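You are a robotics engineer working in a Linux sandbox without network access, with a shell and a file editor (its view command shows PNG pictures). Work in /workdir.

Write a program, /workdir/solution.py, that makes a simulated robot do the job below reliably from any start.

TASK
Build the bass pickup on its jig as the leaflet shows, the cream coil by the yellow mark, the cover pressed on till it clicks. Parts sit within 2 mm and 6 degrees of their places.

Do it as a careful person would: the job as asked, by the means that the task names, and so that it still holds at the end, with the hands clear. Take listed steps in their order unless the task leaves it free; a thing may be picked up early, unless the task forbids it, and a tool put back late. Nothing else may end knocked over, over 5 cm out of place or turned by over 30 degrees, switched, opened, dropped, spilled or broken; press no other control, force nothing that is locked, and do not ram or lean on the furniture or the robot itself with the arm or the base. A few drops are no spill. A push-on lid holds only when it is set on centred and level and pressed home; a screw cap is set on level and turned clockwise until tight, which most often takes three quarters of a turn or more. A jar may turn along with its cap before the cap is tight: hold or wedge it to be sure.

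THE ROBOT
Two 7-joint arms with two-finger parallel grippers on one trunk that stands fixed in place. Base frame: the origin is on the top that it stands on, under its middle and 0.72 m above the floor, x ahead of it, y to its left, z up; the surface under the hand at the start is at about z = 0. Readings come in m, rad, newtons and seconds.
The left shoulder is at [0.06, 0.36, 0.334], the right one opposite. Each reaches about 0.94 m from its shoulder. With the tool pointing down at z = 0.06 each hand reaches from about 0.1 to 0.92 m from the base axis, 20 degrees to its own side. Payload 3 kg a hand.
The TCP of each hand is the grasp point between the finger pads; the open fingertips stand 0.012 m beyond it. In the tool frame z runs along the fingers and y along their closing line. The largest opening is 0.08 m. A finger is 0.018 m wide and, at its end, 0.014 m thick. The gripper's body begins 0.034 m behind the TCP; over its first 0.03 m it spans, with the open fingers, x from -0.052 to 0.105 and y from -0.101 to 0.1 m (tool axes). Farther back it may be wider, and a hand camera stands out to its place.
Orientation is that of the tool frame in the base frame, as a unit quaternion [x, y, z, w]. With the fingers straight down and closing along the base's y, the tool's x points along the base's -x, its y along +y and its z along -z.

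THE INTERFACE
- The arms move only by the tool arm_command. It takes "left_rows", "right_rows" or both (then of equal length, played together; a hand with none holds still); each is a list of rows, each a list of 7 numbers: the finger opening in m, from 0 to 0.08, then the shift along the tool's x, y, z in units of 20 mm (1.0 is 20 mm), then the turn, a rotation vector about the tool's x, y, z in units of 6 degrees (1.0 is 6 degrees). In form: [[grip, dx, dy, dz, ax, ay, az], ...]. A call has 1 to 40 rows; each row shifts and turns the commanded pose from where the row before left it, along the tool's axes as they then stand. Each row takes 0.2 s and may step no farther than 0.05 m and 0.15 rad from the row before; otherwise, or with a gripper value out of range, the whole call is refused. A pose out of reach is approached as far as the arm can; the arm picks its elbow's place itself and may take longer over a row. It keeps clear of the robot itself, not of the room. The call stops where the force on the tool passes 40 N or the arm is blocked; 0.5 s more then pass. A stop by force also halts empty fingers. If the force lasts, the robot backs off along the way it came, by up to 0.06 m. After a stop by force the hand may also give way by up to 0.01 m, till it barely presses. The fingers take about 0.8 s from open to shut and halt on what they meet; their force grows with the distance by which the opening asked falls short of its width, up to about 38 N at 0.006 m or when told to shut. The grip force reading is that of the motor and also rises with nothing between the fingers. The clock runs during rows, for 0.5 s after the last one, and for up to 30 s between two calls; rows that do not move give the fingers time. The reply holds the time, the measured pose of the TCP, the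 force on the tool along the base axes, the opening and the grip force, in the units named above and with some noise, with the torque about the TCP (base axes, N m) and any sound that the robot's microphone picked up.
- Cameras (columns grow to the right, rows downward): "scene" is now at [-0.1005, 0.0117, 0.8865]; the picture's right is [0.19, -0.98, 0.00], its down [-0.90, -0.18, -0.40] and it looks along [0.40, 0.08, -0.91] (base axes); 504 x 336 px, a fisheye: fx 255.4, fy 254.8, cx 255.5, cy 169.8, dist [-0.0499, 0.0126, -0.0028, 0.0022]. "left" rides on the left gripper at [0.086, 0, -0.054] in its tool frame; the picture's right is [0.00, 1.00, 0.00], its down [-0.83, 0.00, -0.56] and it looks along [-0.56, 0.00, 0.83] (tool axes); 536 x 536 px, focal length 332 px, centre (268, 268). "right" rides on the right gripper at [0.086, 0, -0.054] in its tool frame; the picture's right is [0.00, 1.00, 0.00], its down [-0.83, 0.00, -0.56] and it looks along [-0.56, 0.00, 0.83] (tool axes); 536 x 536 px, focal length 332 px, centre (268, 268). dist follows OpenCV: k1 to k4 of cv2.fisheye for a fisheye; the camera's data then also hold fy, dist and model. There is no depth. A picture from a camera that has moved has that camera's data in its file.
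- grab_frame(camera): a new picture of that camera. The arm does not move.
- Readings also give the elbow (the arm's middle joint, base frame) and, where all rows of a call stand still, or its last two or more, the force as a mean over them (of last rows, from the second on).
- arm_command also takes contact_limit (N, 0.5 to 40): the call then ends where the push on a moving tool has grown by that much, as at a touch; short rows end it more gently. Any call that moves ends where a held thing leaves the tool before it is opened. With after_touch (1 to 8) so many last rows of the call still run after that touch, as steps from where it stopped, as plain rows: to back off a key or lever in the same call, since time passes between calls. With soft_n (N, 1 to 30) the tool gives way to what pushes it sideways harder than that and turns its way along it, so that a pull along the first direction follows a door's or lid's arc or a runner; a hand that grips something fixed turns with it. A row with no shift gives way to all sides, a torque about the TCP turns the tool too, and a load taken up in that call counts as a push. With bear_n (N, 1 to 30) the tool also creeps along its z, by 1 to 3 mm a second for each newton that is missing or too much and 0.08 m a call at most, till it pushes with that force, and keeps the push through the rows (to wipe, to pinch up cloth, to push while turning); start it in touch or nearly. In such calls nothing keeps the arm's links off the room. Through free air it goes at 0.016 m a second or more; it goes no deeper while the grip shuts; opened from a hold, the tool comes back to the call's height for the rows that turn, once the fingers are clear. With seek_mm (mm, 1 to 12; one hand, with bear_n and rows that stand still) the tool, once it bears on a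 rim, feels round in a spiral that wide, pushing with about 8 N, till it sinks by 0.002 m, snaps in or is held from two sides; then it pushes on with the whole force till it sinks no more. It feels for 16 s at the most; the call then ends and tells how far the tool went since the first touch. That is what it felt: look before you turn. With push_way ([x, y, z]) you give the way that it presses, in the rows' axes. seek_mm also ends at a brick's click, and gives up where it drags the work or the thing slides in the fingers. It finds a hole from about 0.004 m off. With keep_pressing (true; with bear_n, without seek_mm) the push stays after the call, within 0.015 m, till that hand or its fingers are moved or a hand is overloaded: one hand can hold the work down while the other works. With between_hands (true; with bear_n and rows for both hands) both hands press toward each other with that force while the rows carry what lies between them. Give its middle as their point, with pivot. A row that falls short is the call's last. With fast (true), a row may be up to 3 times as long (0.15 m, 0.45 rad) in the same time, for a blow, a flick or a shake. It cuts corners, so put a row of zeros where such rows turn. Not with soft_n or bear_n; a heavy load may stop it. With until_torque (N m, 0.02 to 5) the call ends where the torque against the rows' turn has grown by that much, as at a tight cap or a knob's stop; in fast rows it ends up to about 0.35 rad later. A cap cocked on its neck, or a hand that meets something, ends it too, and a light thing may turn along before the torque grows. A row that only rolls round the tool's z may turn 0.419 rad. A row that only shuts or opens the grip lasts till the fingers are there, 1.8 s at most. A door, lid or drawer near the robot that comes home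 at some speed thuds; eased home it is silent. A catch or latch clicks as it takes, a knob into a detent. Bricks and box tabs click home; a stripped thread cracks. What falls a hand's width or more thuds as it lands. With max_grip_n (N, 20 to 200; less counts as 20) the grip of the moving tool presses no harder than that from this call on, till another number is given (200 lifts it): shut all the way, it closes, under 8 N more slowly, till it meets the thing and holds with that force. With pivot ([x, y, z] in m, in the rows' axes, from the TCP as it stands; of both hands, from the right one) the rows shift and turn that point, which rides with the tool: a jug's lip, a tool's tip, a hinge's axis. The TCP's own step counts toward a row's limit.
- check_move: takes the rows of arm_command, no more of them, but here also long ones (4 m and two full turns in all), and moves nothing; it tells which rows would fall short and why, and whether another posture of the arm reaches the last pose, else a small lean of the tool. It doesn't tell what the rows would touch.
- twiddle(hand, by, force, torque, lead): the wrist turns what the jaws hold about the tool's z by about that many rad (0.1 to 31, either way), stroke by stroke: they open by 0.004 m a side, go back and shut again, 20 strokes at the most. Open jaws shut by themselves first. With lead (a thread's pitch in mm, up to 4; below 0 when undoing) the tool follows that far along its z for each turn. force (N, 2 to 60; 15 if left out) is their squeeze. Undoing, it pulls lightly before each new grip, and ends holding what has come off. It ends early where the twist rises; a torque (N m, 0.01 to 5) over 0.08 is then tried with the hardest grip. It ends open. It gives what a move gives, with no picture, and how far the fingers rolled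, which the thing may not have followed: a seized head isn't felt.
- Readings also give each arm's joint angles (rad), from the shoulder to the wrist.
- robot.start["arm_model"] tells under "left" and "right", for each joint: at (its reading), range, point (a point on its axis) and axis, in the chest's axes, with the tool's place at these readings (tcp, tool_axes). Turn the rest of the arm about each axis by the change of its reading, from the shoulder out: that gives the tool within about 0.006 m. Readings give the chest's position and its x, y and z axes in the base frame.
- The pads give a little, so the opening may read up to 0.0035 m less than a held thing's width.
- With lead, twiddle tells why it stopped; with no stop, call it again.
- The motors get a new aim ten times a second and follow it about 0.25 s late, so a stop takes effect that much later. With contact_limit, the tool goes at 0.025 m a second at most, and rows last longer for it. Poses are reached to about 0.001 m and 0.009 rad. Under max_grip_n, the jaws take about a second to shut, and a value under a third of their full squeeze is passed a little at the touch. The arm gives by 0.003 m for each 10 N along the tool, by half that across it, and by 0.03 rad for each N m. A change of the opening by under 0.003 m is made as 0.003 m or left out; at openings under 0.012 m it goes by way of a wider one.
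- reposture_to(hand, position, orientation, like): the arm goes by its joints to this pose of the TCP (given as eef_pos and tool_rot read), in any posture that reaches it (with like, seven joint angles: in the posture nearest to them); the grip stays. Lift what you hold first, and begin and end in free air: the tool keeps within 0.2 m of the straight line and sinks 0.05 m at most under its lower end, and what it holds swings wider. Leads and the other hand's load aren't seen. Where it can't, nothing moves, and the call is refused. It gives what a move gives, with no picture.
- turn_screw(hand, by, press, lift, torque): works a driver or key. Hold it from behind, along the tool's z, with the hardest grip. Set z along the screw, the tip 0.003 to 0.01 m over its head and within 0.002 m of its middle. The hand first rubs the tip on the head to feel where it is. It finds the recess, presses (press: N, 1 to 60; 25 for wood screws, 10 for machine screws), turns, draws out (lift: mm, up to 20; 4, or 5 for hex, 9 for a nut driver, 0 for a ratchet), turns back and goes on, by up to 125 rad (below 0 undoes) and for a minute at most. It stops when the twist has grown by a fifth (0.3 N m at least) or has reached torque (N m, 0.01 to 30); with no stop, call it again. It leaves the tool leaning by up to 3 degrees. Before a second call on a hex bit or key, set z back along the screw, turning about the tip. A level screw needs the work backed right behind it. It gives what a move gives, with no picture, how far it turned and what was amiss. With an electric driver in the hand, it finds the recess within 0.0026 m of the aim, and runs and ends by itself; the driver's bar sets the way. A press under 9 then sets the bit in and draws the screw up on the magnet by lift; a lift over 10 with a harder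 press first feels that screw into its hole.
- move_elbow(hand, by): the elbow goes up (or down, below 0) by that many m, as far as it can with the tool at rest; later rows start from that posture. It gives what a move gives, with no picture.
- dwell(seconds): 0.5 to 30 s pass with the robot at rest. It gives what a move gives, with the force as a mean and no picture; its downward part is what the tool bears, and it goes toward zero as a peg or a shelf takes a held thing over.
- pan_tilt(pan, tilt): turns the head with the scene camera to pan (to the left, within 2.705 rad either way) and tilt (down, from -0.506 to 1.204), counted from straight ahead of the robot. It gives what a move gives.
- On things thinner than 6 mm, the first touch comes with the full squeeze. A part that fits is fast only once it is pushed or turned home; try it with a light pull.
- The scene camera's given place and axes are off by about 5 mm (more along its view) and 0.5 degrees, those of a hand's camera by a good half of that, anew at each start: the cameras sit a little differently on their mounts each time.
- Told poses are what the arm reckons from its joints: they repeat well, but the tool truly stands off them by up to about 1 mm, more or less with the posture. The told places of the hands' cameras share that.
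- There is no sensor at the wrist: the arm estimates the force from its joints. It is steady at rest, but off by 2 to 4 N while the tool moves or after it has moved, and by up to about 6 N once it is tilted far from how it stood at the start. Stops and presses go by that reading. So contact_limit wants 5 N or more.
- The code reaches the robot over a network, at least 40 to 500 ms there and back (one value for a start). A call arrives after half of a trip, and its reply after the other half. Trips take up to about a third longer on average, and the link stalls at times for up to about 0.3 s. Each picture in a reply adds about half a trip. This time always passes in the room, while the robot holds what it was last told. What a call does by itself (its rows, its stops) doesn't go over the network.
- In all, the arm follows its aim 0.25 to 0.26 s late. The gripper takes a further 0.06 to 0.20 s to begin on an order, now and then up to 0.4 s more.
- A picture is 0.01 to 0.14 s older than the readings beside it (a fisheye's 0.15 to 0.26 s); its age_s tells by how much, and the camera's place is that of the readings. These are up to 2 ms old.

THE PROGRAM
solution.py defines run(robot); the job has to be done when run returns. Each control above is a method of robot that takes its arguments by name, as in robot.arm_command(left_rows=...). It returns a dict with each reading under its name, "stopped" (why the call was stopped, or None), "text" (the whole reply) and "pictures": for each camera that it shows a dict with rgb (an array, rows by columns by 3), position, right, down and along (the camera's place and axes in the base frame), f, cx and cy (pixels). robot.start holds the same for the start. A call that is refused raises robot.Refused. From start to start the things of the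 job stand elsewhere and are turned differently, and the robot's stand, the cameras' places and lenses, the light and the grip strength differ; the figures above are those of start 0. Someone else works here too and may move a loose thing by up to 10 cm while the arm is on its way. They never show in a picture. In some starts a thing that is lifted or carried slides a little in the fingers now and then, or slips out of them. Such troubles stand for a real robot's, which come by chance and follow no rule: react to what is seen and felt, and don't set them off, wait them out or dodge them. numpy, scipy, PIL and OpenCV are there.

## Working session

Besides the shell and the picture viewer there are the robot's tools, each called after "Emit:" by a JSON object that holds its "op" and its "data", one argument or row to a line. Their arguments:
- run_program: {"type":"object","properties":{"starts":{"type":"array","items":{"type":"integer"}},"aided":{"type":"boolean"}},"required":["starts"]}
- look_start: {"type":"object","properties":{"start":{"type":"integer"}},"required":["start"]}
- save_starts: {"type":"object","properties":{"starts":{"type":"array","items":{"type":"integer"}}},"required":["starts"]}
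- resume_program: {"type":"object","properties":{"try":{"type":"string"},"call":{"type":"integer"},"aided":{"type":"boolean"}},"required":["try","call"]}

Start 0 reads:
time_s: 0.0
left_eef_pos: [0.4713, 0.1137, 0.3275]
left_tool_rot: [0.0, 1.0, 0.0, 0.0]
left_contact_force: [0.0, 0.0, 0.0]
left_wrist_torque: [0.0, 0.0, 0.0]
left_finger_gap: 0.0799
left_finger_force: 0.1
left_joint angles: [0.407, -0.197, 0.127, 2.304, 0.03, 1.033, 0.517]
left_elbow: [0.073, 0.343, 0.6598]
right_eef_pos: [0.5903, -0.2982, 0.249]
right_tool_rot: [0.0, 1.0, 0.0, 0.0]
right_contact_force: [0.0, 0.0, 0.0]
right_wrist_torque: [0.0, 0.0, 0.0]
right_finger_gap: 0.0799
right_finger_force: 0.0
right_joint angles: [0.077, 0.059, 0.04, 2.224, -0.003, 0.859, 0.117]
right_elbow: [0.161, -0.3491, 0.645]
chest position: [-0.0001, -0.0, 0.3339]
chest axes: [[1.0, 0.0004, 0.0], [-0.0004, 1.0, 0.0], [0.0, 0.0, 1.0]]
head pan, tilt: [0.195, 1.154]
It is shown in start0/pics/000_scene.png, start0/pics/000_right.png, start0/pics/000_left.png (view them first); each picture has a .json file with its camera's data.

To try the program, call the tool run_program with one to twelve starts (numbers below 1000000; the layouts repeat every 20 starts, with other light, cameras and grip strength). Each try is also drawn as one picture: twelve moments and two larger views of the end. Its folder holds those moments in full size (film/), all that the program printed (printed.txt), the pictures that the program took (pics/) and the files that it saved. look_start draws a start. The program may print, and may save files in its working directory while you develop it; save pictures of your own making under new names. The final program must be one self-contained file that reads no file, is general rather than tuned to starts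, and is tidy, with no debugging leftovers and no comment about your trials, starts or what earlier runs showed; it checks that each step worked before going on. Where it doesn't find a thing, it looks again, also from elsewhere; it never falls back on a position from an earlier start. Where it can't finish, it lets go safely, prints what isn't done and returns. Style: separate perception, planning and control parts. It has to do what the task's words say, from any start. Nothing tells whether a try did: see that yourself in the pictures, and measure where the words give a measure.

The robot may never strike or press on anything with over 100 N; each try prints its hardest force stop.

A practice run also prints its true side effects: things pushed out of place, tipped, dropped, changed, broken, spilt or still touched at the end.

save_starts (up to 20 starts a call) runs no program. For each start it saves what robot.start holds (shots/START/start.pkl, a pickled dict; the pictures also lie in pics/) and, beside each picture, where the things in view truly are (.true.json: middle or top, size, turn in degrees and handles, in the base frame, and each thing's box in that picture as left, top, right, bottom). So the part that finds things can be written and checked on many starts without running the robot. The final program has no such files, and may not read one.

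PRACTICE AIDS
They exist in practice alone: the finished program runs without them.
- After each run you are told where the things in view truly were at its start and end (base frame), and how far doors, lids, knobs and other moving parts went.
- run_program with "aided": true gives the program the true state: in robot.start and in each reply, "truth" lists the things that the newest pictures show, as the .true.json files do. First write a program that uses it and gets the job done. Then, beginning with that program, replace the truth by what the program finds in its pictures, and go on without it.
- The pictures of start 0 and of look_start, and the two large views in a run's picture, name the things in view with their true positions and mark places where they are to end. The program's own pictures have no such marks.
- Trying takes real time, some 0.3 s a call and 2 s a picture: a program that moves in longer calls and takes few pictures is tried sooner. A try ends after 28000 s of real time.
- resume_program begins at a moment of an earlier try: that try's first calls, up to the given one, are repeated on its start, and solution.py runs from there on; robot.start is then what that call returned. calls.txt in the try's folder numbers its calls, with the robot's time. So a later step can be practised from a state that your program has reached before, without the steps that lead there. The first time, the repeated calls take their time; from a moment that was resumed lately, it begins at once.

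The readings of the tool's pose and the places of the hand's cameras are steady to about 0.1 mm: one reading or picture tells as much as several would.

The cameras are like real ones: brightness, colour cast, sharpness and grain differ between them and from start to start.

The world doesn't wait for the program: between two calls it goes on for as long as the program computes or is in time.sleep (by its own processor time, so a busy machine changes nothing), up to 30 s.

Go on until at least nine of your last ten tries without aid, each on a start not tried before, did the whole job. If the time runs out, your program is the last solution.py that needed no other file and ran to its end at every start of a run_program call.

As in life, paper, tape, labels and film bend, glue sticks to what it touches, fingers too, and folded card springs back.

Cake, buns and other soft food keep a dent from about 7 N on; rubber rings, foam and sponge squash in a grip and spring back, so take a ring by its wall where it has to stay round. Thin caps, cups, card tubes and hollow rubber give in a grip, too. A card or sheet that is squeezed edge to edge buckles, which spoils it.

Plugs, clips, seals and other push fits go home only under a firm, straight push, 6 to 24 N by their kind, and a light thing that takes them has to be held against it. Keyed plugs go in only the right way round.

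```bash
cd /workdir; ls -laR . | head -60; for f in start0/pics/*.json; do echo $f; cat $f; echo; done
```

```text
.:
total 16
drwxr-xr-x  4 agent agent 4096 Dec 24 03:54 .
drwxr-xr-x 22 root  root  4096 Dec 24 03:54 ..
drwxr-xr-x  2 agent agent 4096 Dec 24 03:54 pics
drwxr-xr-x  3 agent agent 4096 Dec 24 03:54 start0

./pics:
total 8
drwxr-xr-x 2 agent agent 4096 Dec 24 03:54 .
drwxr-xr-x 4 agent agent 4096 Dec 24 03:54 ..

./start0:
total 12
drwxr-xr-x 3 agent agent 4096 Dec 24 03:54 .
drwxr-xr-x 4 agent agent 4096 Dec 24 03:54 ..
drwxr-xr-x 2 agent agent 4096 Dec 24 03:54 pics

./start0/pics:
total 1012
drwxr-xr-x 2 agent agent   4096 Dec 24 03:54 .
drwxr-xr-x 3 agent agent   4096 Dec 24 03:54 ..
-rw-r--r-- 1 agent agent    197 Jan  1  1970 000_left.json
-rw-r--r-- 1 agent agent 452233 Jan  1  1970 000_left.png
-rw-r--r-- 1 agent agent    194 Jan  1  1970 000_right.json
-rw-r--r-- 1 agent agent 274880 Jan  1  1970 000_right.png
-rw-r--r-- 1 agent agent    276 Jan  1  1970 000_scene.json
-rw-r--r-- 1 agent agent 282403 Jan  1  1970 000_scene.png
start0/pics/000_left.json
{"position": [0.3856, 0.1132, 0.3815], "right": [-0.0009, 1.0, -0.0012], "down": [0.8275, 0.0014, 0.5615], "along": [0.5615, -0.0005, -0.8275], "f": 331.9, "cx": 268.0, "cy": 268.0, "age_s": 0.026}
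start0/pics/000_right.json
{"position": [0.5046, -0.2988, 0.3038], "right": [0.0, 1.0, -0.0009], "down": [0.8275, 0.0005, 0.5615], "along": [0.5615, -0.0008, -0.8275], "f": 331.9, "cx": 268.0, "cy": 268.0, "age_s": 0.042}
start0/pics/000_scene.json
{"position": [-0.1005, 0.0117, 0.8865], "right": [0.1945, -0.9809, 0.0], "down": [-0.8971, -0.1779, -0.4044], "along": [0.3966, 0.0786, -0.9146], "f": 255.4, "cx": 255.5, "cy": 169.8, "fy": 254.8, "dist": [-0.0499, 0.0126, -0.0028, 0.0022], "model": "fisheye", "age_s": 0.194}
```

View /workdir/start0/pics/000_scene.png

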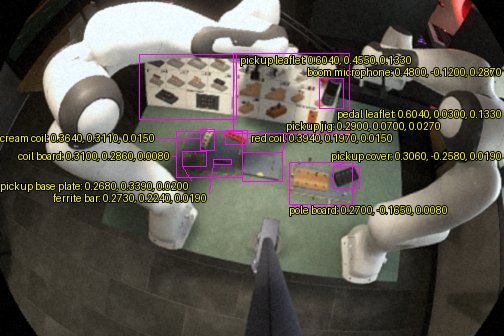

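View /workdir/start0/pics/000_right.png

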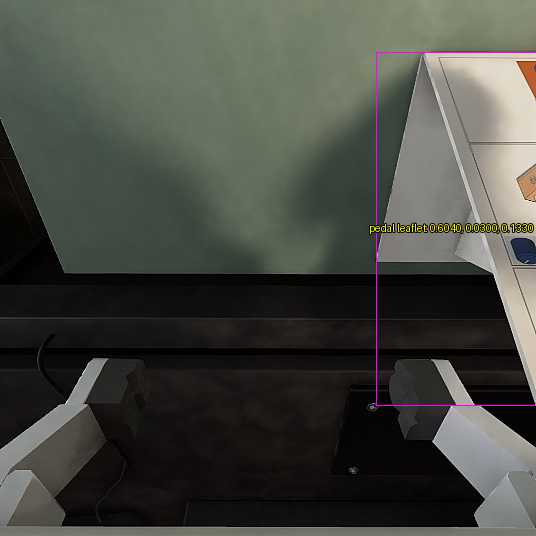

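View /workdir/start0/pics/000_left.png

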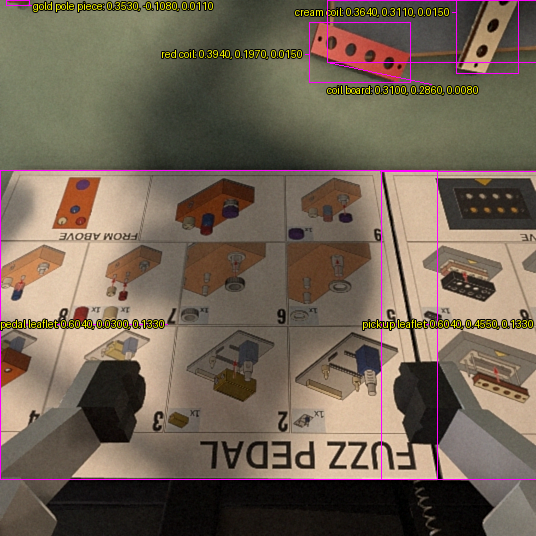

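Emit:
{"op": "save_starts", "data": {
  "starts": [0,1,2,3,4,5,6,7,8,9,10,11,12,13,14,15,16,17,18,19]
}}

```text
shots/0: start.pkl, pics/000_scene.true.json, pics/000_right.true.json, pics/000_left.true.json
shots/1: start.pkl, pics/000_scene.true.json, pics/000_right.true.json, pics/000_left.true.json
shots/2: start.pkl, pics/000_scene.true.json, pics/000_right.true.json, pics/000_left.true.json
shots/3: start.pkl, pics/000_scene.true.json, pics/000_right.true.json, pics/000_left.true.json
shots/4: start.pkl, pics/000_scene.true.json, pics/000_right.true.json, pics/000_left.true.json
shots/5: start.pkl, pics/000_scene.true.json, pics/000_right.true.json, pics/000_left.true.json
shots/6: start.pkl, pics/000_scene.true.json, pics/000_right.true.json, pics/000_left.true.json
shots/7: start.pkl, pics/000_scene.true.json, pics/000_right.true.json, pics/000_left.true.json
shots/8: start.pkl, pics/000_scene.true.json, pics/000_right.true.json, pics/000_left.true.json
shots/9: start.pkl, pics/000_scene.true.json, pics/000_right.true.json, pics/000_left.true.json
shots/10: start.pkl, pics/000_scene.true.json, pics/000_right.true.json, pics/000_left.true.json
shots/11: start.pkl, pics/000_scene.true.json, pics/000_right.true.json, pics/000_left.true.json
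shots/12: start.pkl, pics/000_scene.true.json, pics/000_right.true.json, pics/000_left.true.json
shots/13: start.pkl, pics/000_scene.true.json, pics/000_right.true.json, pics/000_left.true.json
shots/14: start.pkl, pics/000_scene.true.json, pics/000_right.true.json, pics/000_left.true.json
shots/15: start.pkl, pics/000_scene.true.json, pics/000_right.true.json, pics/000_left.true.json
shots/16: start.pkl, pics/000_scene.true.json, pics/000_right.true.json, pics/000_left.true.json
shots/17: start.pkl, pics/000_scene.true.json, pics/000_right.true.json, pics/000_left.true.json
shots/18: start.pkl, pics/000_scene.true.json, pics/000_right.true.json, pics/000_left.true.json
shots/19: start.pkl, pics/000_scene.true.json, pics/000_right.true.json, pics/000_left.true.json
```

```bash
cd /workdir; nproc; free -g; python3 -c "import sys,cv2,numpy,scipy;print(sys.version,cv2.__version__,numpy.__version__,scipy.__version__)"; pip list 2>/dev/null | head -50
```

```text
2
               total        used        free      shared  buff/cache   available
Mem:               3           0           3           0           0           3
Swap:              0           0           0
3.13.15 (main, Aug  5 2026, 12:25:43) [GCC 15.3.0] 4.12.0 2.3.5 1.16.1
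```

```bash
cd /workdir; ls -R shots/0; cat shots/0/pics/000_scene.true.json; python3 -c "
import pickle
d=pickle.load(open('shots/0/start.pkl','rb'))
for k,v in d.items():
    if k=='pictures':
        for c,p in v.items(): print(c,{a:(b if a!='rgb' else b.shape) for a,b in p.items()})
    else: print(k,repr(v))
"
```

```text
shots/0:
pics
start.pkl

shots/0/pics:
000_left.json
000_left.png
000_left.true.json
000_right.json
000_right.png
000_right.true.json
000_scene.json
000_scene.png
000_scene.true.json
{"time_s": 0.0, "things": [{"name": "pickup base plate", "centre": [0.268, 0.339, 0.02], "size": [0.09, 0.048, 0.008], "yaw": -87.0, "tilt": 0, "foot_top_z": [0.016, 0.024], "box": [182, 151, 206, 166]}, {"name": "ferrite bar", "centre": [0.273, 0.224, 0.019], "size": [0.068, 0.012, 0.006], "yaw": -87.0, "tilt": 0, "foot_top_z": [0.016, 0.022], "box": [213, 159, 231, 164]}, {"name": "cream coil", "centre": [0.364, 0.311, 0.015], "size": [0.088, 0.023, 0.013], "yaw": -9.0, "tilt": 0, "foot_top_z": [0.008, 0.021], "box": [200, 129, 214, 150]}, {"name": "red coil", "centre": [0.394, 0.197, 0.015], "size": [0.088, 0.023, 0.013], "yaw": -106.0, "tilt": 0, "foot_top_z": [0.008, 0.021], "box": [225, 130, 247, 144]}, {"name": "gold pole piece", "centre": [0.353, -0.108, 0.011], "size": [0.01, 0.01, 0.022], "yaw": -53.0, "tilt": 0, "foot_top_z": [0.0, 0.023]}, {"name": "pickup cover", "centre": [0.306, -0.258, 0.019], "size": [0.096, 0.054, 0.023], "yaw": 121.0, "tilt": 0, "foot_top_z": [0.008, 0.031], "box": [333, 166, 359, 188]}, {"name": "boom microphone", "centre": [0.48, -0.12, 0.287], "size": [0.046, 0.046, 0.125], "yaw": 90.0, "tilt": 180, "foot_top_z": [0.225, 0.35], "box": [319, 78, 343, 108]}, {"name": "pedal leaflet", "centre": [0.604, 0.03, 0.133], "size": [0.42,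 0.193, 0.265], "yaw": -90.0, "tilt": 0, "foot_top_z": [0.0, 0.265], "box": [233, 53, 349, 133]}, {"name": "pickup jig", "centre": [0.29, 0.07, 0.027], "size": [0.14, 0.09, 0.053], "yaw": -90.0, "tilt": 0, "foot_top_z": [0.0, 0.053], "box": [242, 152, 282, 181]}, {"name": "coil board", "centre": [0.31, 0.286, 0.008], "size": [0.24, 0.17, 0.016], "yaw": -87.0, "tilt": 0, "foot_top_z": [0.0, 0.016], "box": [176, 131, 242, 177]}, {"name": "pole board", "centre": [0.27, -0.165, 0.008], "size": [0.24, 0.125, 0.016], "yaw": -90.0, "tilt": 0, "foot_top_z": [0.0, 0.016], "box": [289, 162, 352, 204]}, {"name": "pickup leaflet", "centre": [0.604, 0.455, 0.133], "size": [0.42, 0.193, 0.265], "yaw": -90.0, "tilt": 0, "foot_top_z": [0.0, 0.265], "box": [139, 54, 236, 119]}]}stopped None
text 'time_s: 0.0\nleft_eef_pos: [0.4713, 0.1137, 0.3275]\nleft_tool_rot: [0.0, 1.0, 0.0, 0.0]\nleft_contact_force: [0.0, 0.0, 0.0]\nleft_wrist_torque: [0.0, 0.0, 0.0]\nleft_finger_gap: 0.0799\nleft_finger_force: 0.1\nleft_joint angles: [0.407, -0.197, 0.127, 2.304, 0.03, 1.033, 0.517]\nleft_elbow: [0.073, 0.343, 0.6598]\nright_eef_pos: [0.5903, -0.2982, 0.249]\nright_tool_rot: [0.0, 1.0, 0.0, 0.0]\nright_contact_force: [0.0, 0.0, 0.0]\nright_wrist_torque: [0.0, 0.0, 0.0]\nright_finger_gap: 0.0799\nright_finger_force: 0.0\nright_joint angles: [0.077, 0.059, 0.04, 2.224, -0.003, 0.859, 0.117]\nright_elbow: [0.161, -0.3491, 0.645]\nchest position: [-0.0001, -0.0, 0.3339]\nchest axes: [[1.0, 0.0004, 0.0], [-0.0004, 1.0, 0.0], [0.0, 0.0, 1.0]]\nhead pan, tilt: [0.195, 1.154]'
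time_s 0.0
left_eef_pos [0.4713, 0.1137, 0.3275]
left_tool_rot [0.0, 1.0, 0.0, 0.0]
left_contact_force [0.0, 0.0, 0.0]
left_wrist_torque [0.0, 0.0, 0.0]
left_finger_gap 0.0799
left_finger_force 0.1
left_joint angles [0.407, -0.197, 0.127, 2.304, 0.03, 1.033, 0.517]
left_elbow [0.073, 0.343, 0.6598]
right_eef_pos [0.5903, -0.2982, 0.249]
right_tool_rot [0.0, 1.0, 0.0, 0.0]
right_contact_force [0.0, 0.0, 0.0]
right_wrist_torque [0.0, 0.0, 0.0]
right_finger_gap 0.0799
right_finger_force 0.0
right_joint angles [0.077, 0.059, 0.04, 2.224, -0.003, 0.859, 0.117]
right_elbow [0.161, -0.3491, 0.645]
chest position [-0.0001, -0.0, 0.3339]
chest axes [[1.0, 0.0004, 0.0], [-0.0004, 1.0, 0.0], [0.0, 0.0, 1.0]]
head pan, tilt [0.195, 1.154]
scene {'position': array([-0.1005,  0.0117,  0.8865]), 'right': array([ 0.1945, -0.9809,  0.    ]), 'down': array([-0.8971, -0.1779, -0.4044]), 'along': array([ 0.3966,  0.0786, -0.9146]), 'f': 255.4, 'cx': 255.5, 'cy': 169.8, 'fy': 254.8, 'dist': array([-0.0499,  0.0126, -0.0028,  0.0022]), 'model': 'fisheye', 'age_s': 0.194, 'rgb': (336, 504, 3)}
right {'position': array([ 0.5046, -0.2988,  0.3038]), 'right': array([ 0.e+00,  1.e+00, -9.e-04]), 'down': array([8.275e-01, 5.000e-04, 5.615e-01]), 'along': array([ 5.615e-01, -8.000e-04, -8.275e-01]), 'f': 331.9, 'cx': 268.0, 'cy': 268.0, 'age_s': 0.042, 'rgb': (536, 536, 3)}
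left {'position': array([0.3856, 0.1132, 0.3815]), 'right': array([-9.0e-04,  1.0e+00, -1.2e-03]), 'down': array([0.8275, 0.0014, 0.5615]), 'along': array([ 5.615e-01, -5.000e-04, -8.275e-01]), 'f': 331.9, 'cx': 268.0, 'cy': 268.0, 'age_s': 0.026, 'rgb': (536, 536, 3)}
arm_model {'left': {'at': [0.40649, -0.19722, 0.12811, 2.30366, 0.02915, 1.03411, 0.51749], 'range': [[-2.86234, 2.86234], [-1.72788, 1.72788], [-2.86234, 2.86234], [0.10472, 3.03687], [-2.86234, 2.86234], [-0.57596, 3.12414], [-3.64774, 2.07694]], 'point': [[0.06, 0.36, 0.0], [0.06, 0.36, 0.0], [0.0031, 0.3845, 0.3099], [0.0726, 0.3431, 0.3259], [0.3949, 0.157, 0.2003], [0.3949, 0.157, 0.2003], [0.4714, 0.1135, 0.0933]], 'axis': [[0.0, 0.0, -1.0], [0.3954, 0.9185, 0.0], [0.18, -0.0775, -0.9806], [0.5072, 0.8615, 0.025], [-0.7468, 0.4249, 0.5116], [0.4945, 0.8692, 0.0], [0.0003, -0.0002, 1.0]], 'slides': [False, False, False, False, False, False, False], 'tcp': [0.4713, 0.1135, -0.0067], 'tool_axes': [[-1.0, -0.0002, 0.0003], [-0.0002, 1.0, 0.0002], [-0.0003, 0.0002, -1.0]]}, 'right': {'at': [0.07627, 0.05934, 0.03927, 2.22355, -0.00262, 0.85923, 0.11729], 'range': [[-2.86234, 2.86234], [-1.72788, 1.72788], [-2.86234, 2.86234], [0.10472, 3.03687], [-2.86234, 2.86234], [-0.57596, 3.12414], [-3.64774, 2.07694]], 'point': [[0.06, -0.36, 0.0], [0.06, -0.36, 0.0], [0.0787, -0.3586, 0.3155], [0.1605, -0.3491, 0.3106], [0.5028, -0.3089, 0.1222], [0.5028, -0.3089, 0.1222], [0.5901, -0.2986, 0.0152]], 'axis': [[0.0, 0.0, 1.0], [-0.0761, 0.9971, 0.0], [0.0591, 0.0045, 0.9982], [-0.1152, 0.9933, 0.0023], [0.7519, 0.0887, -0.6533], [-0.1169, 0.9931, 0.0003], [-0.0003, 0.0003, -1.0]], 'slides': [False, False, False, False, False, False, False], 'tcp': [0.5901, -0.2986, -0.0848], 'tool_axes': [[-1.0, 0.0001, 0.0003], [0.0001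, 1.0, 0.0003], [-0.0003, 0.0003, -1.0]]}}
```

```bash
cd /workdir; cat > truth.py <<'E'
import json,pickle,glob
def things(s):
    out={}
    for c in ['scene','left','right']:
        for t in json.load(open(f'shots/{s}/pics/000_{c}.true.json'))['things']:
            out[(t['name'],tuple(t['centre']))]=t
    return list(out.values())
if __name__=='__main__':
  for s in range(20):
    d=pickle.load(open(f'shots/{s}/start.pkl','rb'))
    print('==',s,d['left_eef_pos'],d['right_eef_pos'],d['head pan, tilt'],d['pictures']['scene']['position'],d['chest position'])
    print('; '.join(f"{t['name']} {t['centre'][0]:.3f},{t['centre'][1]:.3f},{t['centre'][2]:.3f} y{t['yaw']:.0f}"+(f" t{t['tilt']}" if t['tilt'] else '') for t in sorted(things(s),key=lambda t:t['name'])))
E
python3 truth.py; python3 -c "
from PIL import Image
W=Image.new('RGB',(504*3,336*3))
for i in range(9):
    W.paste(Image.open(f'shots/{i}/pics/000_scene.png'),(504*(i%3),336*(i//3)))
W.save('/tmp/m.png')
"
```

```text
== 0 [0.4713, 0.1137, 0.3275] [0.5903, -0.2982, 0.249] [0.195, 1.154] [-0.1005  0.0117  0.8865] [-0.0001, -0.0, 0.3339]
boom microphone 0.480,-0.120,0.287 y90 t180; coil board 0.310,0.286,0.008 y-87; cream coil 0.364,0.311,0.015 y-9; ferrite bar 0.273,0.224,0.019 y-87; gold pole piece 0.353,-0.108,0.011 y-53; pedal leaflet 0.604,0.030,0.133 y-90; pickup base plate 0.268,0.339,0.020 y-87; pickup cover 0.306,-0.258,0.019 y121; pickup jig 0.290,0.070,0.027 y-90; pickup leaflet 0.604,0.455,0.133 y-90; pole board 0.270,-0.165,0.008 y-90; red coil 0.394,0.197,0.015 y-106
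== 1 [0.4825, -0.0481, 0.272] [0.4134, -0.5572, 0.3524] [0.105, 1.201] [-0.1031  0.0059  0.8839] [-0.0001, 0.0002, 0.334]
boom microphone 0.480,-0.220,0.287 y90 t180; coil board 0.305,0.220,0.008 y-90; cream coil 0.398,0.288,0.013 y123 t11; ferrite bar 0.265,0.160,0.019 y-90; gold pole piece 0.308,-0.296,0.019 y-67; pedal leaflet 0.604,-0.070,0.133 y-90; pickup base plate 0.265,0.275,0.020 y-90; pickup cover 0.270,-0.347,0.019 y0; pickup jig 0.290,-0.030,0.027 y-90; pole board 0.270,-0.265,0.008 y-90; red coil 0.328,0.243,0.015 y97; silver pole piece 0.342,-0.290,0.011 y2
== 2 [0.477, 0.0901, 0.2932] [0.5676, -0.3528, 0.3065] [0.663, 1.201] [-0.1149  0.0352  0.8838] [0.0, -0.0, 0.334]
boom microphone 0.480,-0.120,0.287 y90 t180; coil board 0.314,0.319,0.008 y-91; cream coil 0.371,0.303,0.015 y-10; ferrite bar 0.273,0.260,0.019 y-91; pedal leaflet 0.604,0.030,0.133 y-90; pickup base plate 0.276,0.375,0.020 y-91; pickup cover 0.287,-0.254,0.019 y-175; pickup jig 0.290,0.070,0.027 y-90; pickup leaflet 0.604,0.455,0.133 y-90; pole board 0.276,-0.159,0.008 y-90; red coil 0.373,0.201,0.015 y-29
== 3 [0.4846, -0.0229, 0.2489] [0.4014, -0.4708, 0.2717] [-0.553, 1.054] [-0.1022 -0.0357  0.8929] [-0.0002, 0.0001, 0.3341]
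boom microphone 0.480,-0.220,0.287 y90 t180; coil board 0.305,0.220,0.008 y-90; cream coil 0.397,0.218,0.013 y-22 t9; ferrite bar 0.265,0.160,0.019 y-90; gold pole piece 0.299,-0.270,0.019 y-89; pedal leaflet 0.604,-0.070,0.133 y-90; pickup base plate 0.265,0.275,0.020 y-90; pickup cover 0.278,-0.345,0.019 y1; pickup jig 0.290,-0.030,0.027 y-90; pickup leaflet 0.604,0.355,0.133 y-90; pole board 0.276,-0.263,0.008 y-89; red coil 0.377,0.118,0.015 y-9; silver pole piece 0.328,-0.282,0.019 y-92
== 4 [0.5056, 0.1723, 0.3223] [0.5714, -0.2228, 0.3389] [0.627, 1.148] [-0.1104  0.0359  0.887 ] [0.0001, -0.0002, 0.3341]
boom microphone 0.480,-0.120,0.287 y90 t180; coil board 0.305,0.320,0.008 y-90; cream coil 0.394,0.326,0.014 y-17 t9; ferrite bar 0.265,0.260,0.019 y-90; pedal leaflet 0.604,0.030,0.133 y-90; pickup base plate 0.265,0.375,0.020 y-90; pickup cover 0.257,-0.248,0.019 y-23; pickup jig 0.290,0.070,0.027 y-90; pickup leaflet 0.596,0.460,0.133 y-90; red coil 0.371,0.177,0.007 y4
== 5 [0.4753, 0.0981, 0.3367] [0.5131, -0.3233, 0.3476] [0.199, 1.201] [-0.1039  0.0112  0.8839] [-0.0001, -0.0001, 0.3341]
boom microphone 0.480,-0.120,0.287 y90 t180; coil board 0.305,0.320,0.008 y-90; cream coil 0.375,0.320,0.015 y154; ferrite bar 0.265,0.260,0.019 y-90; gold pole piece 0.354,-0.100,0.011 y7; pedal leaflet 0.604,0.030,0.133 y-90; pickup base plate 0.265,0.375,0.020 y-90; pickup cover 0.209,-0.274,0.017 y-157 t6; pickup jig 0.290,0.070,0.027 y-90; red coil 0.379,0.205,0.015 y114
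== 6 [0.4771, 0.0876, 0.287] [0.4584, -0.26, 0.3114] [0.368, 1.201] [-0.1067  0.0206  0.8839] [-0.0, 0.0, 0.3341]
boom microphone 0.480,-0.120,0.287 y90 t180; coil board 0.309,0.288,0.008 y-85; cream coil 0.404,0.321,0.010 y-85 t22; ferrite bar 0.274,0.225,0.019 y-85; gold pole piece 0.356,-0.095,0.011 y120; pedal leaflet 0.604,0.030,0.133 y-90; pickup base plate 0.265,0.340,0.020 y-85; pickup cover 0.291,-0.258,0.019 y-94; pickup jig 0.290,0.070,0.027 y-90; pickup leaflet 0.596,0.457,0.133 y-91; pole board 0.270,-0.165,0.008 y-90; red coil 0.370,0.236,0.015 y-172; silver pole piece 0.356,-0.160,0.011 y177; silver pole piece 0.364,-0.192,0.011 y-46
== 7 [0.4677, 0.1294, 0.253] [0.4923, -0.2787, 0.3326] [0.653, 0.902] [-0.0984  0.0471  0.904 ] [-0.0001, 0.0, 0.3341]
boom microphone 0.480,-0.120,0.287 y90 t180; coil board 0.305,0.320,0.008 y-90; cream coil 0.350,0.378,0.015 y-90; ferrite bar 0.265,0.260,0.019 y-90; pedal leaflet 0.604,0.030,0.133 y-90; pickup base plate 0.265,0.375,0.020 y-90; pickup cover 0.244,-0.254,0.019 y-141; pickup jig 0.290,0.070,0.027 y-90; pickup leaflet 0.604,0.455,0.133 y-90; pole board 0.270,-0.165,0.008 y-90; red coil 0.376,0.180,0.007 y-171; silver pole piece 0.357,-0.061,0.005 y-71 t90
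== 8 [0.5005, 0.1224, 0.2593] [0.458, -0.2405, 0.3262] [0.616, 1.201] [-0.1134  0.0331  0.8839] [-0.0001, -0.0001, 0.3341]
boom microphone 0.480,-0.120,0.287 y90 t180; coil board 0.306,0.321,0.008 y-90; cream coil 0.395,0.367,0.014 y37 t10; ferrite bar 0.266,0.262,0.019 y-90; gold pole piece 0.342,-0.101,0.011 y12; pedal leaflet 0.604,0.030,0.133 y-90; pickup base plate 0.267,0.377,0.020 y-90; pickup cover 0.270,-0.247,0.019 y0; pickup jig 0.290,0.070,0.027 y-90; pickup leaflet 0.604,0.455,0.133 y-90; pole board 0.270,-0.165,0.008 y-90; red coil 0.373,0.196,0.014 y-123 t10
== 9 [0.4774, 0.0828, 0.2637] [0.4889, -0.2715, 0.3133] [0.279, 1.201] [-0.1051  0.0157  0.8839] [0.0001, -0.0002, 0.334]
boom microphone 0.480,-0.120,0.287 y90 t180; coil board 0.311,0.302,0.008 y-84; cream coil 0.384,0.357,0.015 y-39; ferrite bar 0.278,0.238,0.019 y-84; pedal leaflet 0.604,0.030,0.133 y-90; pickup base plate 0.265,0.352,0.020 y-84; pickup cover 0.212,-0.263,0.018 y52 t8; pickup jig 0.290,0.070,0.027 y-90; pickup leaflet 0.604,0.455,0.133 y-90; pole board 0.264,-0.157,0.008 y-90; red coil 0.396,0.235,0.015 y110
== 10 [0.4823, 0.0515, 0.2567] [0.5025, -0.3958, 0.2726] [0.031, 0.841] [-0.079   0.0025  0.9089] [0.0001, 0.0, 0.3341]
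boom microphone 0.480,-0.170,0.287 y90 t180; coil board 0.308,0.258,0.008 y-82; cream coil 0.398,0.305,0.013 y-23 t9; ferrite bar 0.277,0.192,0.019 y-82; pedal leaflet 0.604,-0.020,0.133 y-90; pickup base plate 0.260,0.306,0.020 y-82; pickup cover 0.270,-0.297,0.019 y0; pickup jig 0.290,0.020,0.027 y-90; pickup leaflet 0.598,0.409,0.133 y-91; pole board 0.270,-0.215,0.008 y-90; red coil 0.327,0.161,0.015 y86
== 11 [0.4104, 0.017, 0.314] [0.48, -0.4696, 0.2964] [-0.126, 1.201] [-0.1033 -0.0072  0.8839] [-0.0001, -0.0002, 0.3341]
boom microphone 0.430,-0.170,0.287 y90 t180; coil board 0.272,0.242,0.008 y-83; cream coil 0.310,0.305,0.015 y-83; ferrite bar 0.239,0.178,0.019 y-83; pedal leaflet 0.554,-0.020,0.133 y-90; pickup base plate 0.226,0.292,0.020 y-83; pickup cover 0.253,-0.314,0.019 y41; pickup jig 0.240,0.020,0.027 y-90; pole board 0.220,-0.215,0.008 y-90; red coil 0.346,0.160,0.015 y-69
== 12 [0.4852, 0.0077, 0.2652] [0.4856, -0.4466, 0.2879] [-0.581, 0.916] [-0.0935 -0.0436  0.8995] [-0.0001, -0.0001, 0.3341]
boom microphone 0.480,-0.220,0.287 y90 t180; coil board 0.306,0.209,0.008 y-92; cream coil 0.380,0.245,0.015 y40; ferrite bar 0.264,0.150,0.019 y-92; pedal leaflet 0.604,-0.070,0.133 y-90; pickup base plate 0.268,0.265,0.020 y-92; pickup cover 0.266,-0.370,0.019 y-45; pickup jig 0.290,-0.030,0.027 y-90; pickup leaflet 0.604,0.355,0.133 y-90; pole board 0.268,-0.265,0.008 y-91; red coil 0.372,0.141,0.015 y99
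== 13 [0.4835, 0.03, 0.2564] [0.4967, -0.4708, 0.2732] [0.033, 1.173] [-0.1007  0.0019  0.8855] [-0.0, -0.0001, 0.334]
boom microphone 0.480,-0.220,0.287 y90 t180; coil board 0.305,0.220,0.008 y-90; cream coil 0.325,0.289,0.015 y103; ferrite bar 0.265,0.160,0.019 y-90; pedal leaflet 0.604,-0.070,0.133 y-90; pickup base plate 0.265,0.275,0.020 y-90; pickup cover 0.270,-0.347,0.019 y0; pickup jig 0.290,-0.030,0.027 y-90; pickup leaflet 0.604,0.355,0.133 y-90; pole board 0.270,-0.265,0.008 y-90; red coil 0.364,0.098,0.014 y-42 t12
== 14 [0.4546, 0.1682, 0.3243] [0.5766, -0.2578, 0.3352] [-0.468, 1.201] [-0.1089 -0.0258  0.8839] [0.0, -0.0001, 0.3339]
boom microphone 0.480,-0.120,0.287 y90 t180; coil board 0.305,0.320,0.008 y-90; cream coil 0.402,0.309,0.011 y-85 t26; ferrite bar 0.265,0.260,0.019 y-90; pedal leaflet 0.604,0.030,0.133 y-90; pickup base plate 0.265,0.375,0.020 y-90; pickup cover 0.317,-0.262,0.017 y70 t9; pickup jig 0.290,0.070,0.027 y-90; pickup leaflet 0.604,0.455,0.133 y-90; red coil 0.331,0.176,0.007 y-172
== 15 [0.4837, -0.0353, 0.2601] [0.3366, -0.4264, 0.3265] [0.035, 0.967] [-0.0864  0.0025  0.8991] [0.0, -0.0001, 0.3342]
boom microphone 0.480,-0.220,0.287 y90 t180; coil board 0.313,0.207,0.008 y-90; cream coil 0.367,0.224,0.015 y-78; ferrite bar 0.273,0.148,0.019 y-90; gold pole piece 0.340,-0.182,0.011 y-151; gold pole piece 0.293,-0.239,0.019 y-90; gold pole piece 0.256,-0.296,0.019 y-67; pedal leaflet 0.604,-0.070,0.133 y-90; pickup base plate 0.274,0.263,0.020 y-90; pickup cover 0.298,-0.348,0.019 y174; pickup jig 0.290,-0.030,0.027 y-90; pickup leaflet 0.604,0.355,0.133 y-90; pole board 0.270,-0.265,0.008 y-90; red coil 0.401,0.122,0.014 y161 t10; silver pole piece 0.326,-0.231,0.019 y159; silver pole piece 0.316,-0.259,0.019 y120
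== 16 [0.4096, 0.019, 0.3504] [0.4458, -0.3572, 0.2552] [0.538, 1.131] [-0.1063  0.0319  0.888 ] [0.0, -0.0, 0.3341]
boom microphone 0.430,-0.170,0.287 y90 t180; cream coil 0.317,0.335,0.015 y-85; ferrite bar 0.241,0.211,0.019 y-85; gold pole piece 0.292,-0.172,0.011 y76; gold pole piece 0.292,-0.215,0.011 y125; pedal leaflet 0.554,-0.020,0.133 y-90; pickup base plate 0.232,0.325,0.020 y-85; pickup cover 0.220,-0.297,0.019 y0; pickup jig 0.240,0.020,0.027 y-90; pole board 0.220,-0.215,0.008 y-90; red coil 0.347,0.142,0.012 y43 t9
== 17 [0.4829, 0.0458, 0.325] [0.5558, -0.3882, 0.2456] [-0.614, 1.044] [-0.1039 -0.0395  0.8937] [-0.0, 0.0, 0.3339]
boom microphone 0.480,-0.170,0.287 y90 t180; coil board 0.305,0.259,0.008 y-75; cream coil 0.352,0.307,0.015 y12; ferrite bar 0.281,0.190,0.019 y-75; pedal leaflet 0.604,-0.020,0.133 y-90; pickup base plate 0.252,0.302,0.020 y-75; pickup cover 0.225,-0.304,0.019 y120; pickup jig 0.290,0.020,0.027 y-90; pickup leaflet 0.604,0.405,0.133 y-90; pole board 0.270,-0.215,0.008 y-90; red coil 0.396,0.242,0.015 y67
== 18 [0.4065, -0.0582, 0.317] [0.426, -0.5194, 0.3424] [-0.119, 1.201] [-0.1032 -0.0068  0.8839] [-0.0001, -0.0, 0.334]
boom microphone 0.480,-0.220,0.287 y90 t180; coil board 0.303,0.201,0.008 y-87; cream coil 0.395,0.261,0.013 y60 t11; ferrite bar 0.266,0.139,0.019 y-87; gold pole piece 0.363,-0.216,0.011 y-12; gold pole piece 0.364,-0.285,0.011 y-18; gold pole piece 0.293,-0.239,0.019 y-90; gold pole piece 0.316,-0.227,0.019 y-26; pedal leaflet 0.604,-0.070,0.133 y-90; pickup base plate 0.260,0.254,0.020 y-87; pickup cover 0.270,-0.347,0.019 y0; pickup jig 0.290,-0.030,0.027 y-90; pole board 0.270,-0.265,0.008 y-90; red coil 0.354,0.168,0.015 y11; silver pole piece 0.287,-0.136,0.011 y-60; silver pole piece 0.331,-0.276,0.019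 y-154
== 19 [0.4733, 0.1068, 0.2998] [0.5399, -0.337, 0.3458] [-0.059, 0.906] [-0.0827 -0.0047  0.9038] [-0.0001, 0.0, 0.3339]
boom microphone 0.480,-0.120,0.287 y90 t180; coil board 0.302,0.305,0.008 y-93; cream coil 0.349,0.360,0.015 y-93; ferrite bar 0.259,0.246,0.019 y-93; gold pole piece 0.363,-0.104,0.011 y179; pedal leaflet 0.604,0.030,0.133 y-90; pickup base plate 0.264,0.361,0.020 y-93; pickup cover 0.205,-0.237,0.019 y-28 t8; pickup jig 0.290,0.070,0.027 y-90; pickup leaflet 0.604,0.455,0.133 y-90; pole board 0.270,-0.165,0.008 y-90; red coil 0.392,0.224,0.012 y-83 t18
```

View /tmp/m.png

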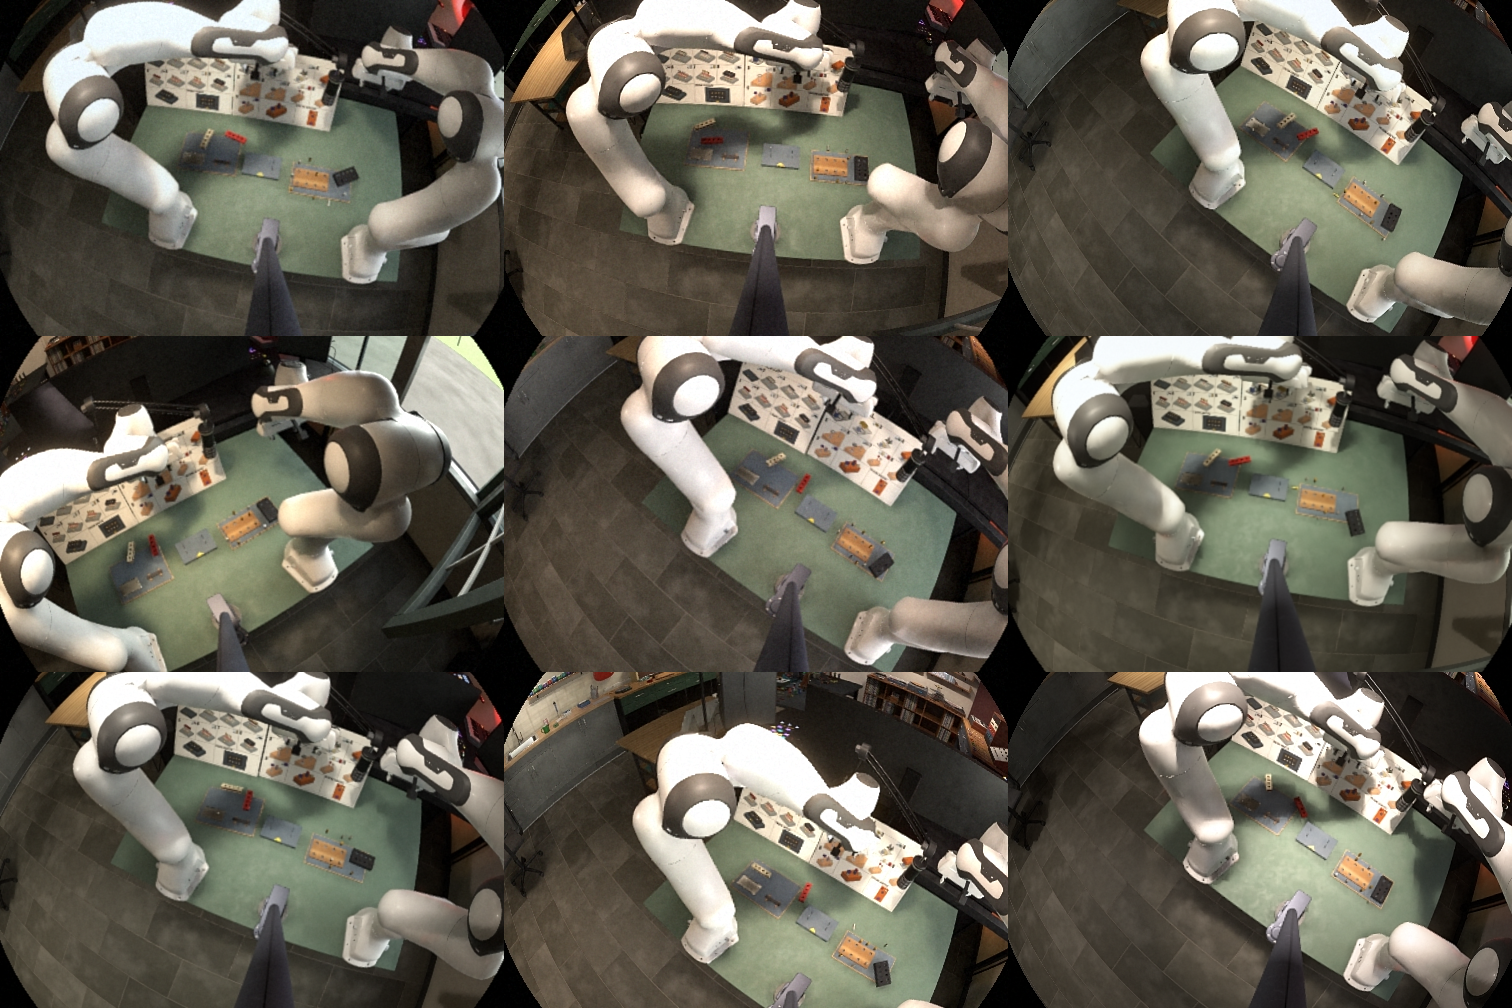

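```bash
cd /workdir; mkdir -p dev; cat > dev/lib0.py <<'E'
import numpy as np, json, pickle
from scipy.spatial.transform import Rotation as Rot
def down(yaw=0.0, pitch=0.0):
    return Rot.from_euler('z',yaw,degrees=True)*Rot.from_quat([0,1,0,0])*Rot.from_euler('y',pitch,degrees=True)
class Arm:
    def __init__(s,robot,side):
        s.r=robot; s.side=side; s.last=robot.start; s.grip=0.08
    @property
    def p(s): return np.array(s.last[s.side+'_eef_pos'])
    @property
    def R(s): return Rot.from_quat(s.last[s.side+'_tool_rot'])
    def rows(s,p,R,grip,step=0.04,astep=0.13):
        p0,R0=s.p,s.R
        rv=(R0.inv()*R).as_rotvec()
        n=int(max(1,np.ceil(np.linalg.norm(np.array(p)-p0)/step),np.ceil(np.linalg.norm(rv)/astep)))
        rows=[];Rc=R0
        for i in range(n):
            d=Rc.inv().apply((np.array(p)-p0)/n)
            rows.append([grip,*(d/0.02),*(rv/n/np.radians(6))])
            Rc=Rc*Rot.from_rotvec(rv/n)
        return [[float(x) for x in r] for r in rows]
    def go(s,p,R=None,grip=None,step=0.04,**kw):
        if R is None: R=s.R
        if grip is not None: s.grip=grip
        rows=s.rows(p,R,s.grip,step)
        for i in range(0,len(rows),40):
            s.last=s.r.arm_command(**{s.side+'_rows':rows[i:i+40]},**kw)
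        print(s.side,'go',np.round(p,4),'->',s.p,np.round(np.degrees((s.R.inv()*R).magnitude()),2),s.last['stopped'],s.last[s.side+'_contact_force'],s.last['time_s'],list(s.last.get('pictures',{})))
    def snap(s,name):
        r=s.r.grab_frame(camera=s.side)
        pickle.dump(r,open(name+'.pkl','wb'))
        return r
E
cat dev/lib0.py > solution.py; cat >> solution.py <<'E'
def run(robot):
    L=Arm(robot,'left');Rr=Arm(robot,'right')
    print([a for a in dir(robot) if not a.startswith('_')])
    L.go([0.47,0.455,0.30],down(0,0)); r=L.snap('a0'); print(r['text']); print(r.keys())
    print(L.last['text'])
    for i,y in enumerate([0.55,0.36]):
        L.go([0.57,y,0.27],down(0,0)); L.snap(f'b{i}')
        L.go([0.51,y,0.16],down(0,0)); L.snap(f'c{i}')
    L.go([0.33,0.28,0.16],down(0,20)); L.snap('d0')
    L.go([0.29,0.34,0.07],down(0,10)); L.snap('d1')
    L.go([0.29,0.224,0.07],down(0,10)); L.snap('d2')
    L.go([0.29,0.07,0.12],down(0,20)); L.snap('d3')
    L.go([0.28,0.07,0.07],down(0,0)); L.snap('d4')
    L.go([0.3,0.3,0.2],down(0,0))
    Rr.go([0.3,-0.33,0.25],down(0,0))
    Rr.go([0.3,-0.17,0.16],down(0,20)); r=Rr.snap('e0')
    for t in r['truth']: print(t)
    Rr.go([0.28,-0.13,0.07],down(0,10)); Rr.snap('e1')
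    Rr.go([0.31,-0.258,0.07],down(0,10)); Rr.snap('e2')
E
```

```text
(no output)
```

Emit:
{"op": "run_program", "data": {
  "starts": [0],
  "aided": true
}}

```text
start 0: the program ran to its end; ended at 35 s after 28 calls; force stops 0; side effects: none; picture: runs/002_start0/film.png
truly, at the start (base frame, m): pickup base plate middle [0.268, 0.339, 0.02], turned -87.0 degrees; ferrite bar middle [0.273, 0.224, 0.019], turned -87.0 degrees; cream coil middle [0.364, 0.311, 0.015], turned -9.0 degrees; red coil middle [0.394, 0.197, 0.015], turned -106.0 degrees; gold pole piece middle [0.353, -0.108, 0.011], turned -53.0 degrees; pickup cover middle [0.306, -0.258, 0.019], turned 121.0 degrees; boom microphone middle [0.48, -0.12, 0.287], turned 90.0 degrees; pedal leaflet middle [0.604, 0.03, 0.133], turned -90.0 degrees; pickup jig middle [0.29, 0.07, 0.027], turned -90.0 degrees; coil board middle [0.31, 0.286, 0.008], turned -87.0 degrees; pole board middle [0.27, -0.165, 0.008], turned -90.0 degrees; pickup leaflet middle [0.604, 0.455, 0.133], turned -90.0 degrees
truly, at the end (base frame, m): pickup base plate middle [0.268, 0.339, 0.02], turned -87.0 degrees; ferrite bar middle [0.273, 0.224, 0.019], turned -87.0 degrees; cream coil middle [0.364, 0.311, 0.015], turned -9.0 degrees; silver pole piece middle [0.271, -0.047, 0.019], turned 35.0 degrees; silver pole piece middle [0.331, -0.069, 0.019], turned -80.0 degrees; silver pole piece middle [0.232, -0.255, 0.019], turned 34.0 degrees; silver pole piece middle [0.191, -0.201, 0.005], turned 88.0 degrees; red coil middle [0.394, 0.197, 0.015], turned -106.0 degrees; pickup cover middle [0.306, -0.258, 0.019], turned 121.0 degrees; pole board middle [0.27, -0.165, 0.008], turned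 -90.0 degrees; coil board middle [0.31, 0.286, 0.008], turned -87.0 degrees; pickup jig middle [0.29, 0.07, 0.027], turned -90.0 degrees; boom microphone middle [0.48, -0.12, 0.287], turned 90.0 degrees; pickup leaflet middle [0.604, 0.455, 0.133], turned -90.0 degrees; pedal leaflet middle [0.604, 0.03, 0.133], turned -90.0 degrees
{'name': 'pickup base plate', 'centre': [0.268, 0.339, 0.02], 'size': [0.09, 0.048, 0.008], 'yaw': -87.0, 'tilt': 0, 'foot_top_z': [0.016, 0.024]}
{'name': 'ferrite bar', 'centre': [0.273, 0.224, 0.019], 'size': [0.068, 0.012, 0.006], 'yaw': -87.0, 'tilt': 0, 'foot_top_z': [0.016, 0.022]}
{'name': 'cream coil', 'centre': [0.364, 0.311, 0.015], 'size': [0.088, 0.023, 0.013], 'yaw': -9.0, 'tilt': 0, 'foot_top_z': [0.008, 0.021]}
{'name': 'silver pole piece', 'centre': [0.271, -0.047, 0.019], 'size': [0.01, 0.01, 0.022], 'yaw': 35.0, 'tilt': 0, 'foot_top_z': [0.008, 0.031]}
{'name': 'silver pole piece', 'centre': [0.331, -0.069, 0.019], 'size': [0.01, 0.01, 0.022], 'yaw': -80.0, 'tilt': 0, 'foot_top_z': [0.008, 0.031]}
{'name': 'silver pole piece', 'centre': [0.232, -0.255, 0.019], 'size': [0.01, 0.01, 0.022], 'yaw': 34.0, 'tilt': 0, 'foot_top_z': [0.008, 0.031]}
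{'name': 'silver pole piece', 'centre': [0.191, -0.201, 0.005], 'size': [0.01, 0.01, 0.022], 'yaw': 88.0, 'tilt': 90, 'foot_top_z': [-0.001, 0.01]}
{'name': 'red coil', 'centre': [0.394, 0.197, 0.015], 'size': [0.088, 0.023, 0.013], 'yaw': -106.0, 'tilt': 0, 'foot_top_z': [0.008, 0.021]}
{'name': 'gold pole piece', 'centre': [0.216, -0.052, 0.019], 'size': [0.01, 0.01, 0.022], 'yaw': -177.0, 'tilt': 0, 'foot_top_z': [0.008, 0.031]}
{'name': 'gold pole piece', 'centre': [0.353, -0.108, 0.011], 'size': [0.01, 0.01, 0.022], 'yaw': -53.0, 'tilt': 0, 'foot_top_z': [0.0, 0.023]}
{'name': 'gold pole piece', 'centre': [0.293, -0.139, 0.019], 'size': [0.01, 0.01, 0.022], 'yaw': -90.0, 'tilt': 0, 'foot_top_z': [0.008, 0.031]}
{'name': 'gold pole piece', 'centre': [0.201, -0.141, 0.011], 'size': [0.01, 0.01, 0.022], 'yaw': 122.0, 'tilt': 0, 'foot_top_z': [0.0, 0.023]}
{'name': 'pickup cover', 'centre': [0.306, -0.258, 0.019], 'size': [0.096, 0.054, 0.023], 'yaw': 121.0, 'tilt': 0, 'foot_top_z': [0.008, 0.031]}
{'name': 'pole board', 'centre': [0.27, -0.165, 0.008], 'size': [0.24, 0.125, 0.016], 'yaw': -90.0, 'tilt': 0, 'foot_top_z': [0.0, 0.016]}
{'name': 'coil board', 'centre': [0.31, 0.286, 0.008], 'size': [0.24, 0.17, 0.016], 'yaw': -87.0, 'tilt': 0, 'foot_top_z': [0.0, 0.016]}
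{'name': 'boom microphone', 'centre': [0.48, -0.12, 0.287], 'size': [0.046, 0.046, 0.125], 'yaw': 90.0, 'tilt': 180, 'foot_top_z': [0.225, 0.35]}
right go [ 0.28 -0.13  0.07] -> [ 0.2811 -0.1304  0.07  ] 0.53 None [0.0, 0.4, -0.4] 32.5 []
right go [ 0.31  -0.258  0.07 ] -> [ 0.3111 -0.2583  0.0693] 0.42 None [-0.8, 0.0, -0.3] 34.5 []
```

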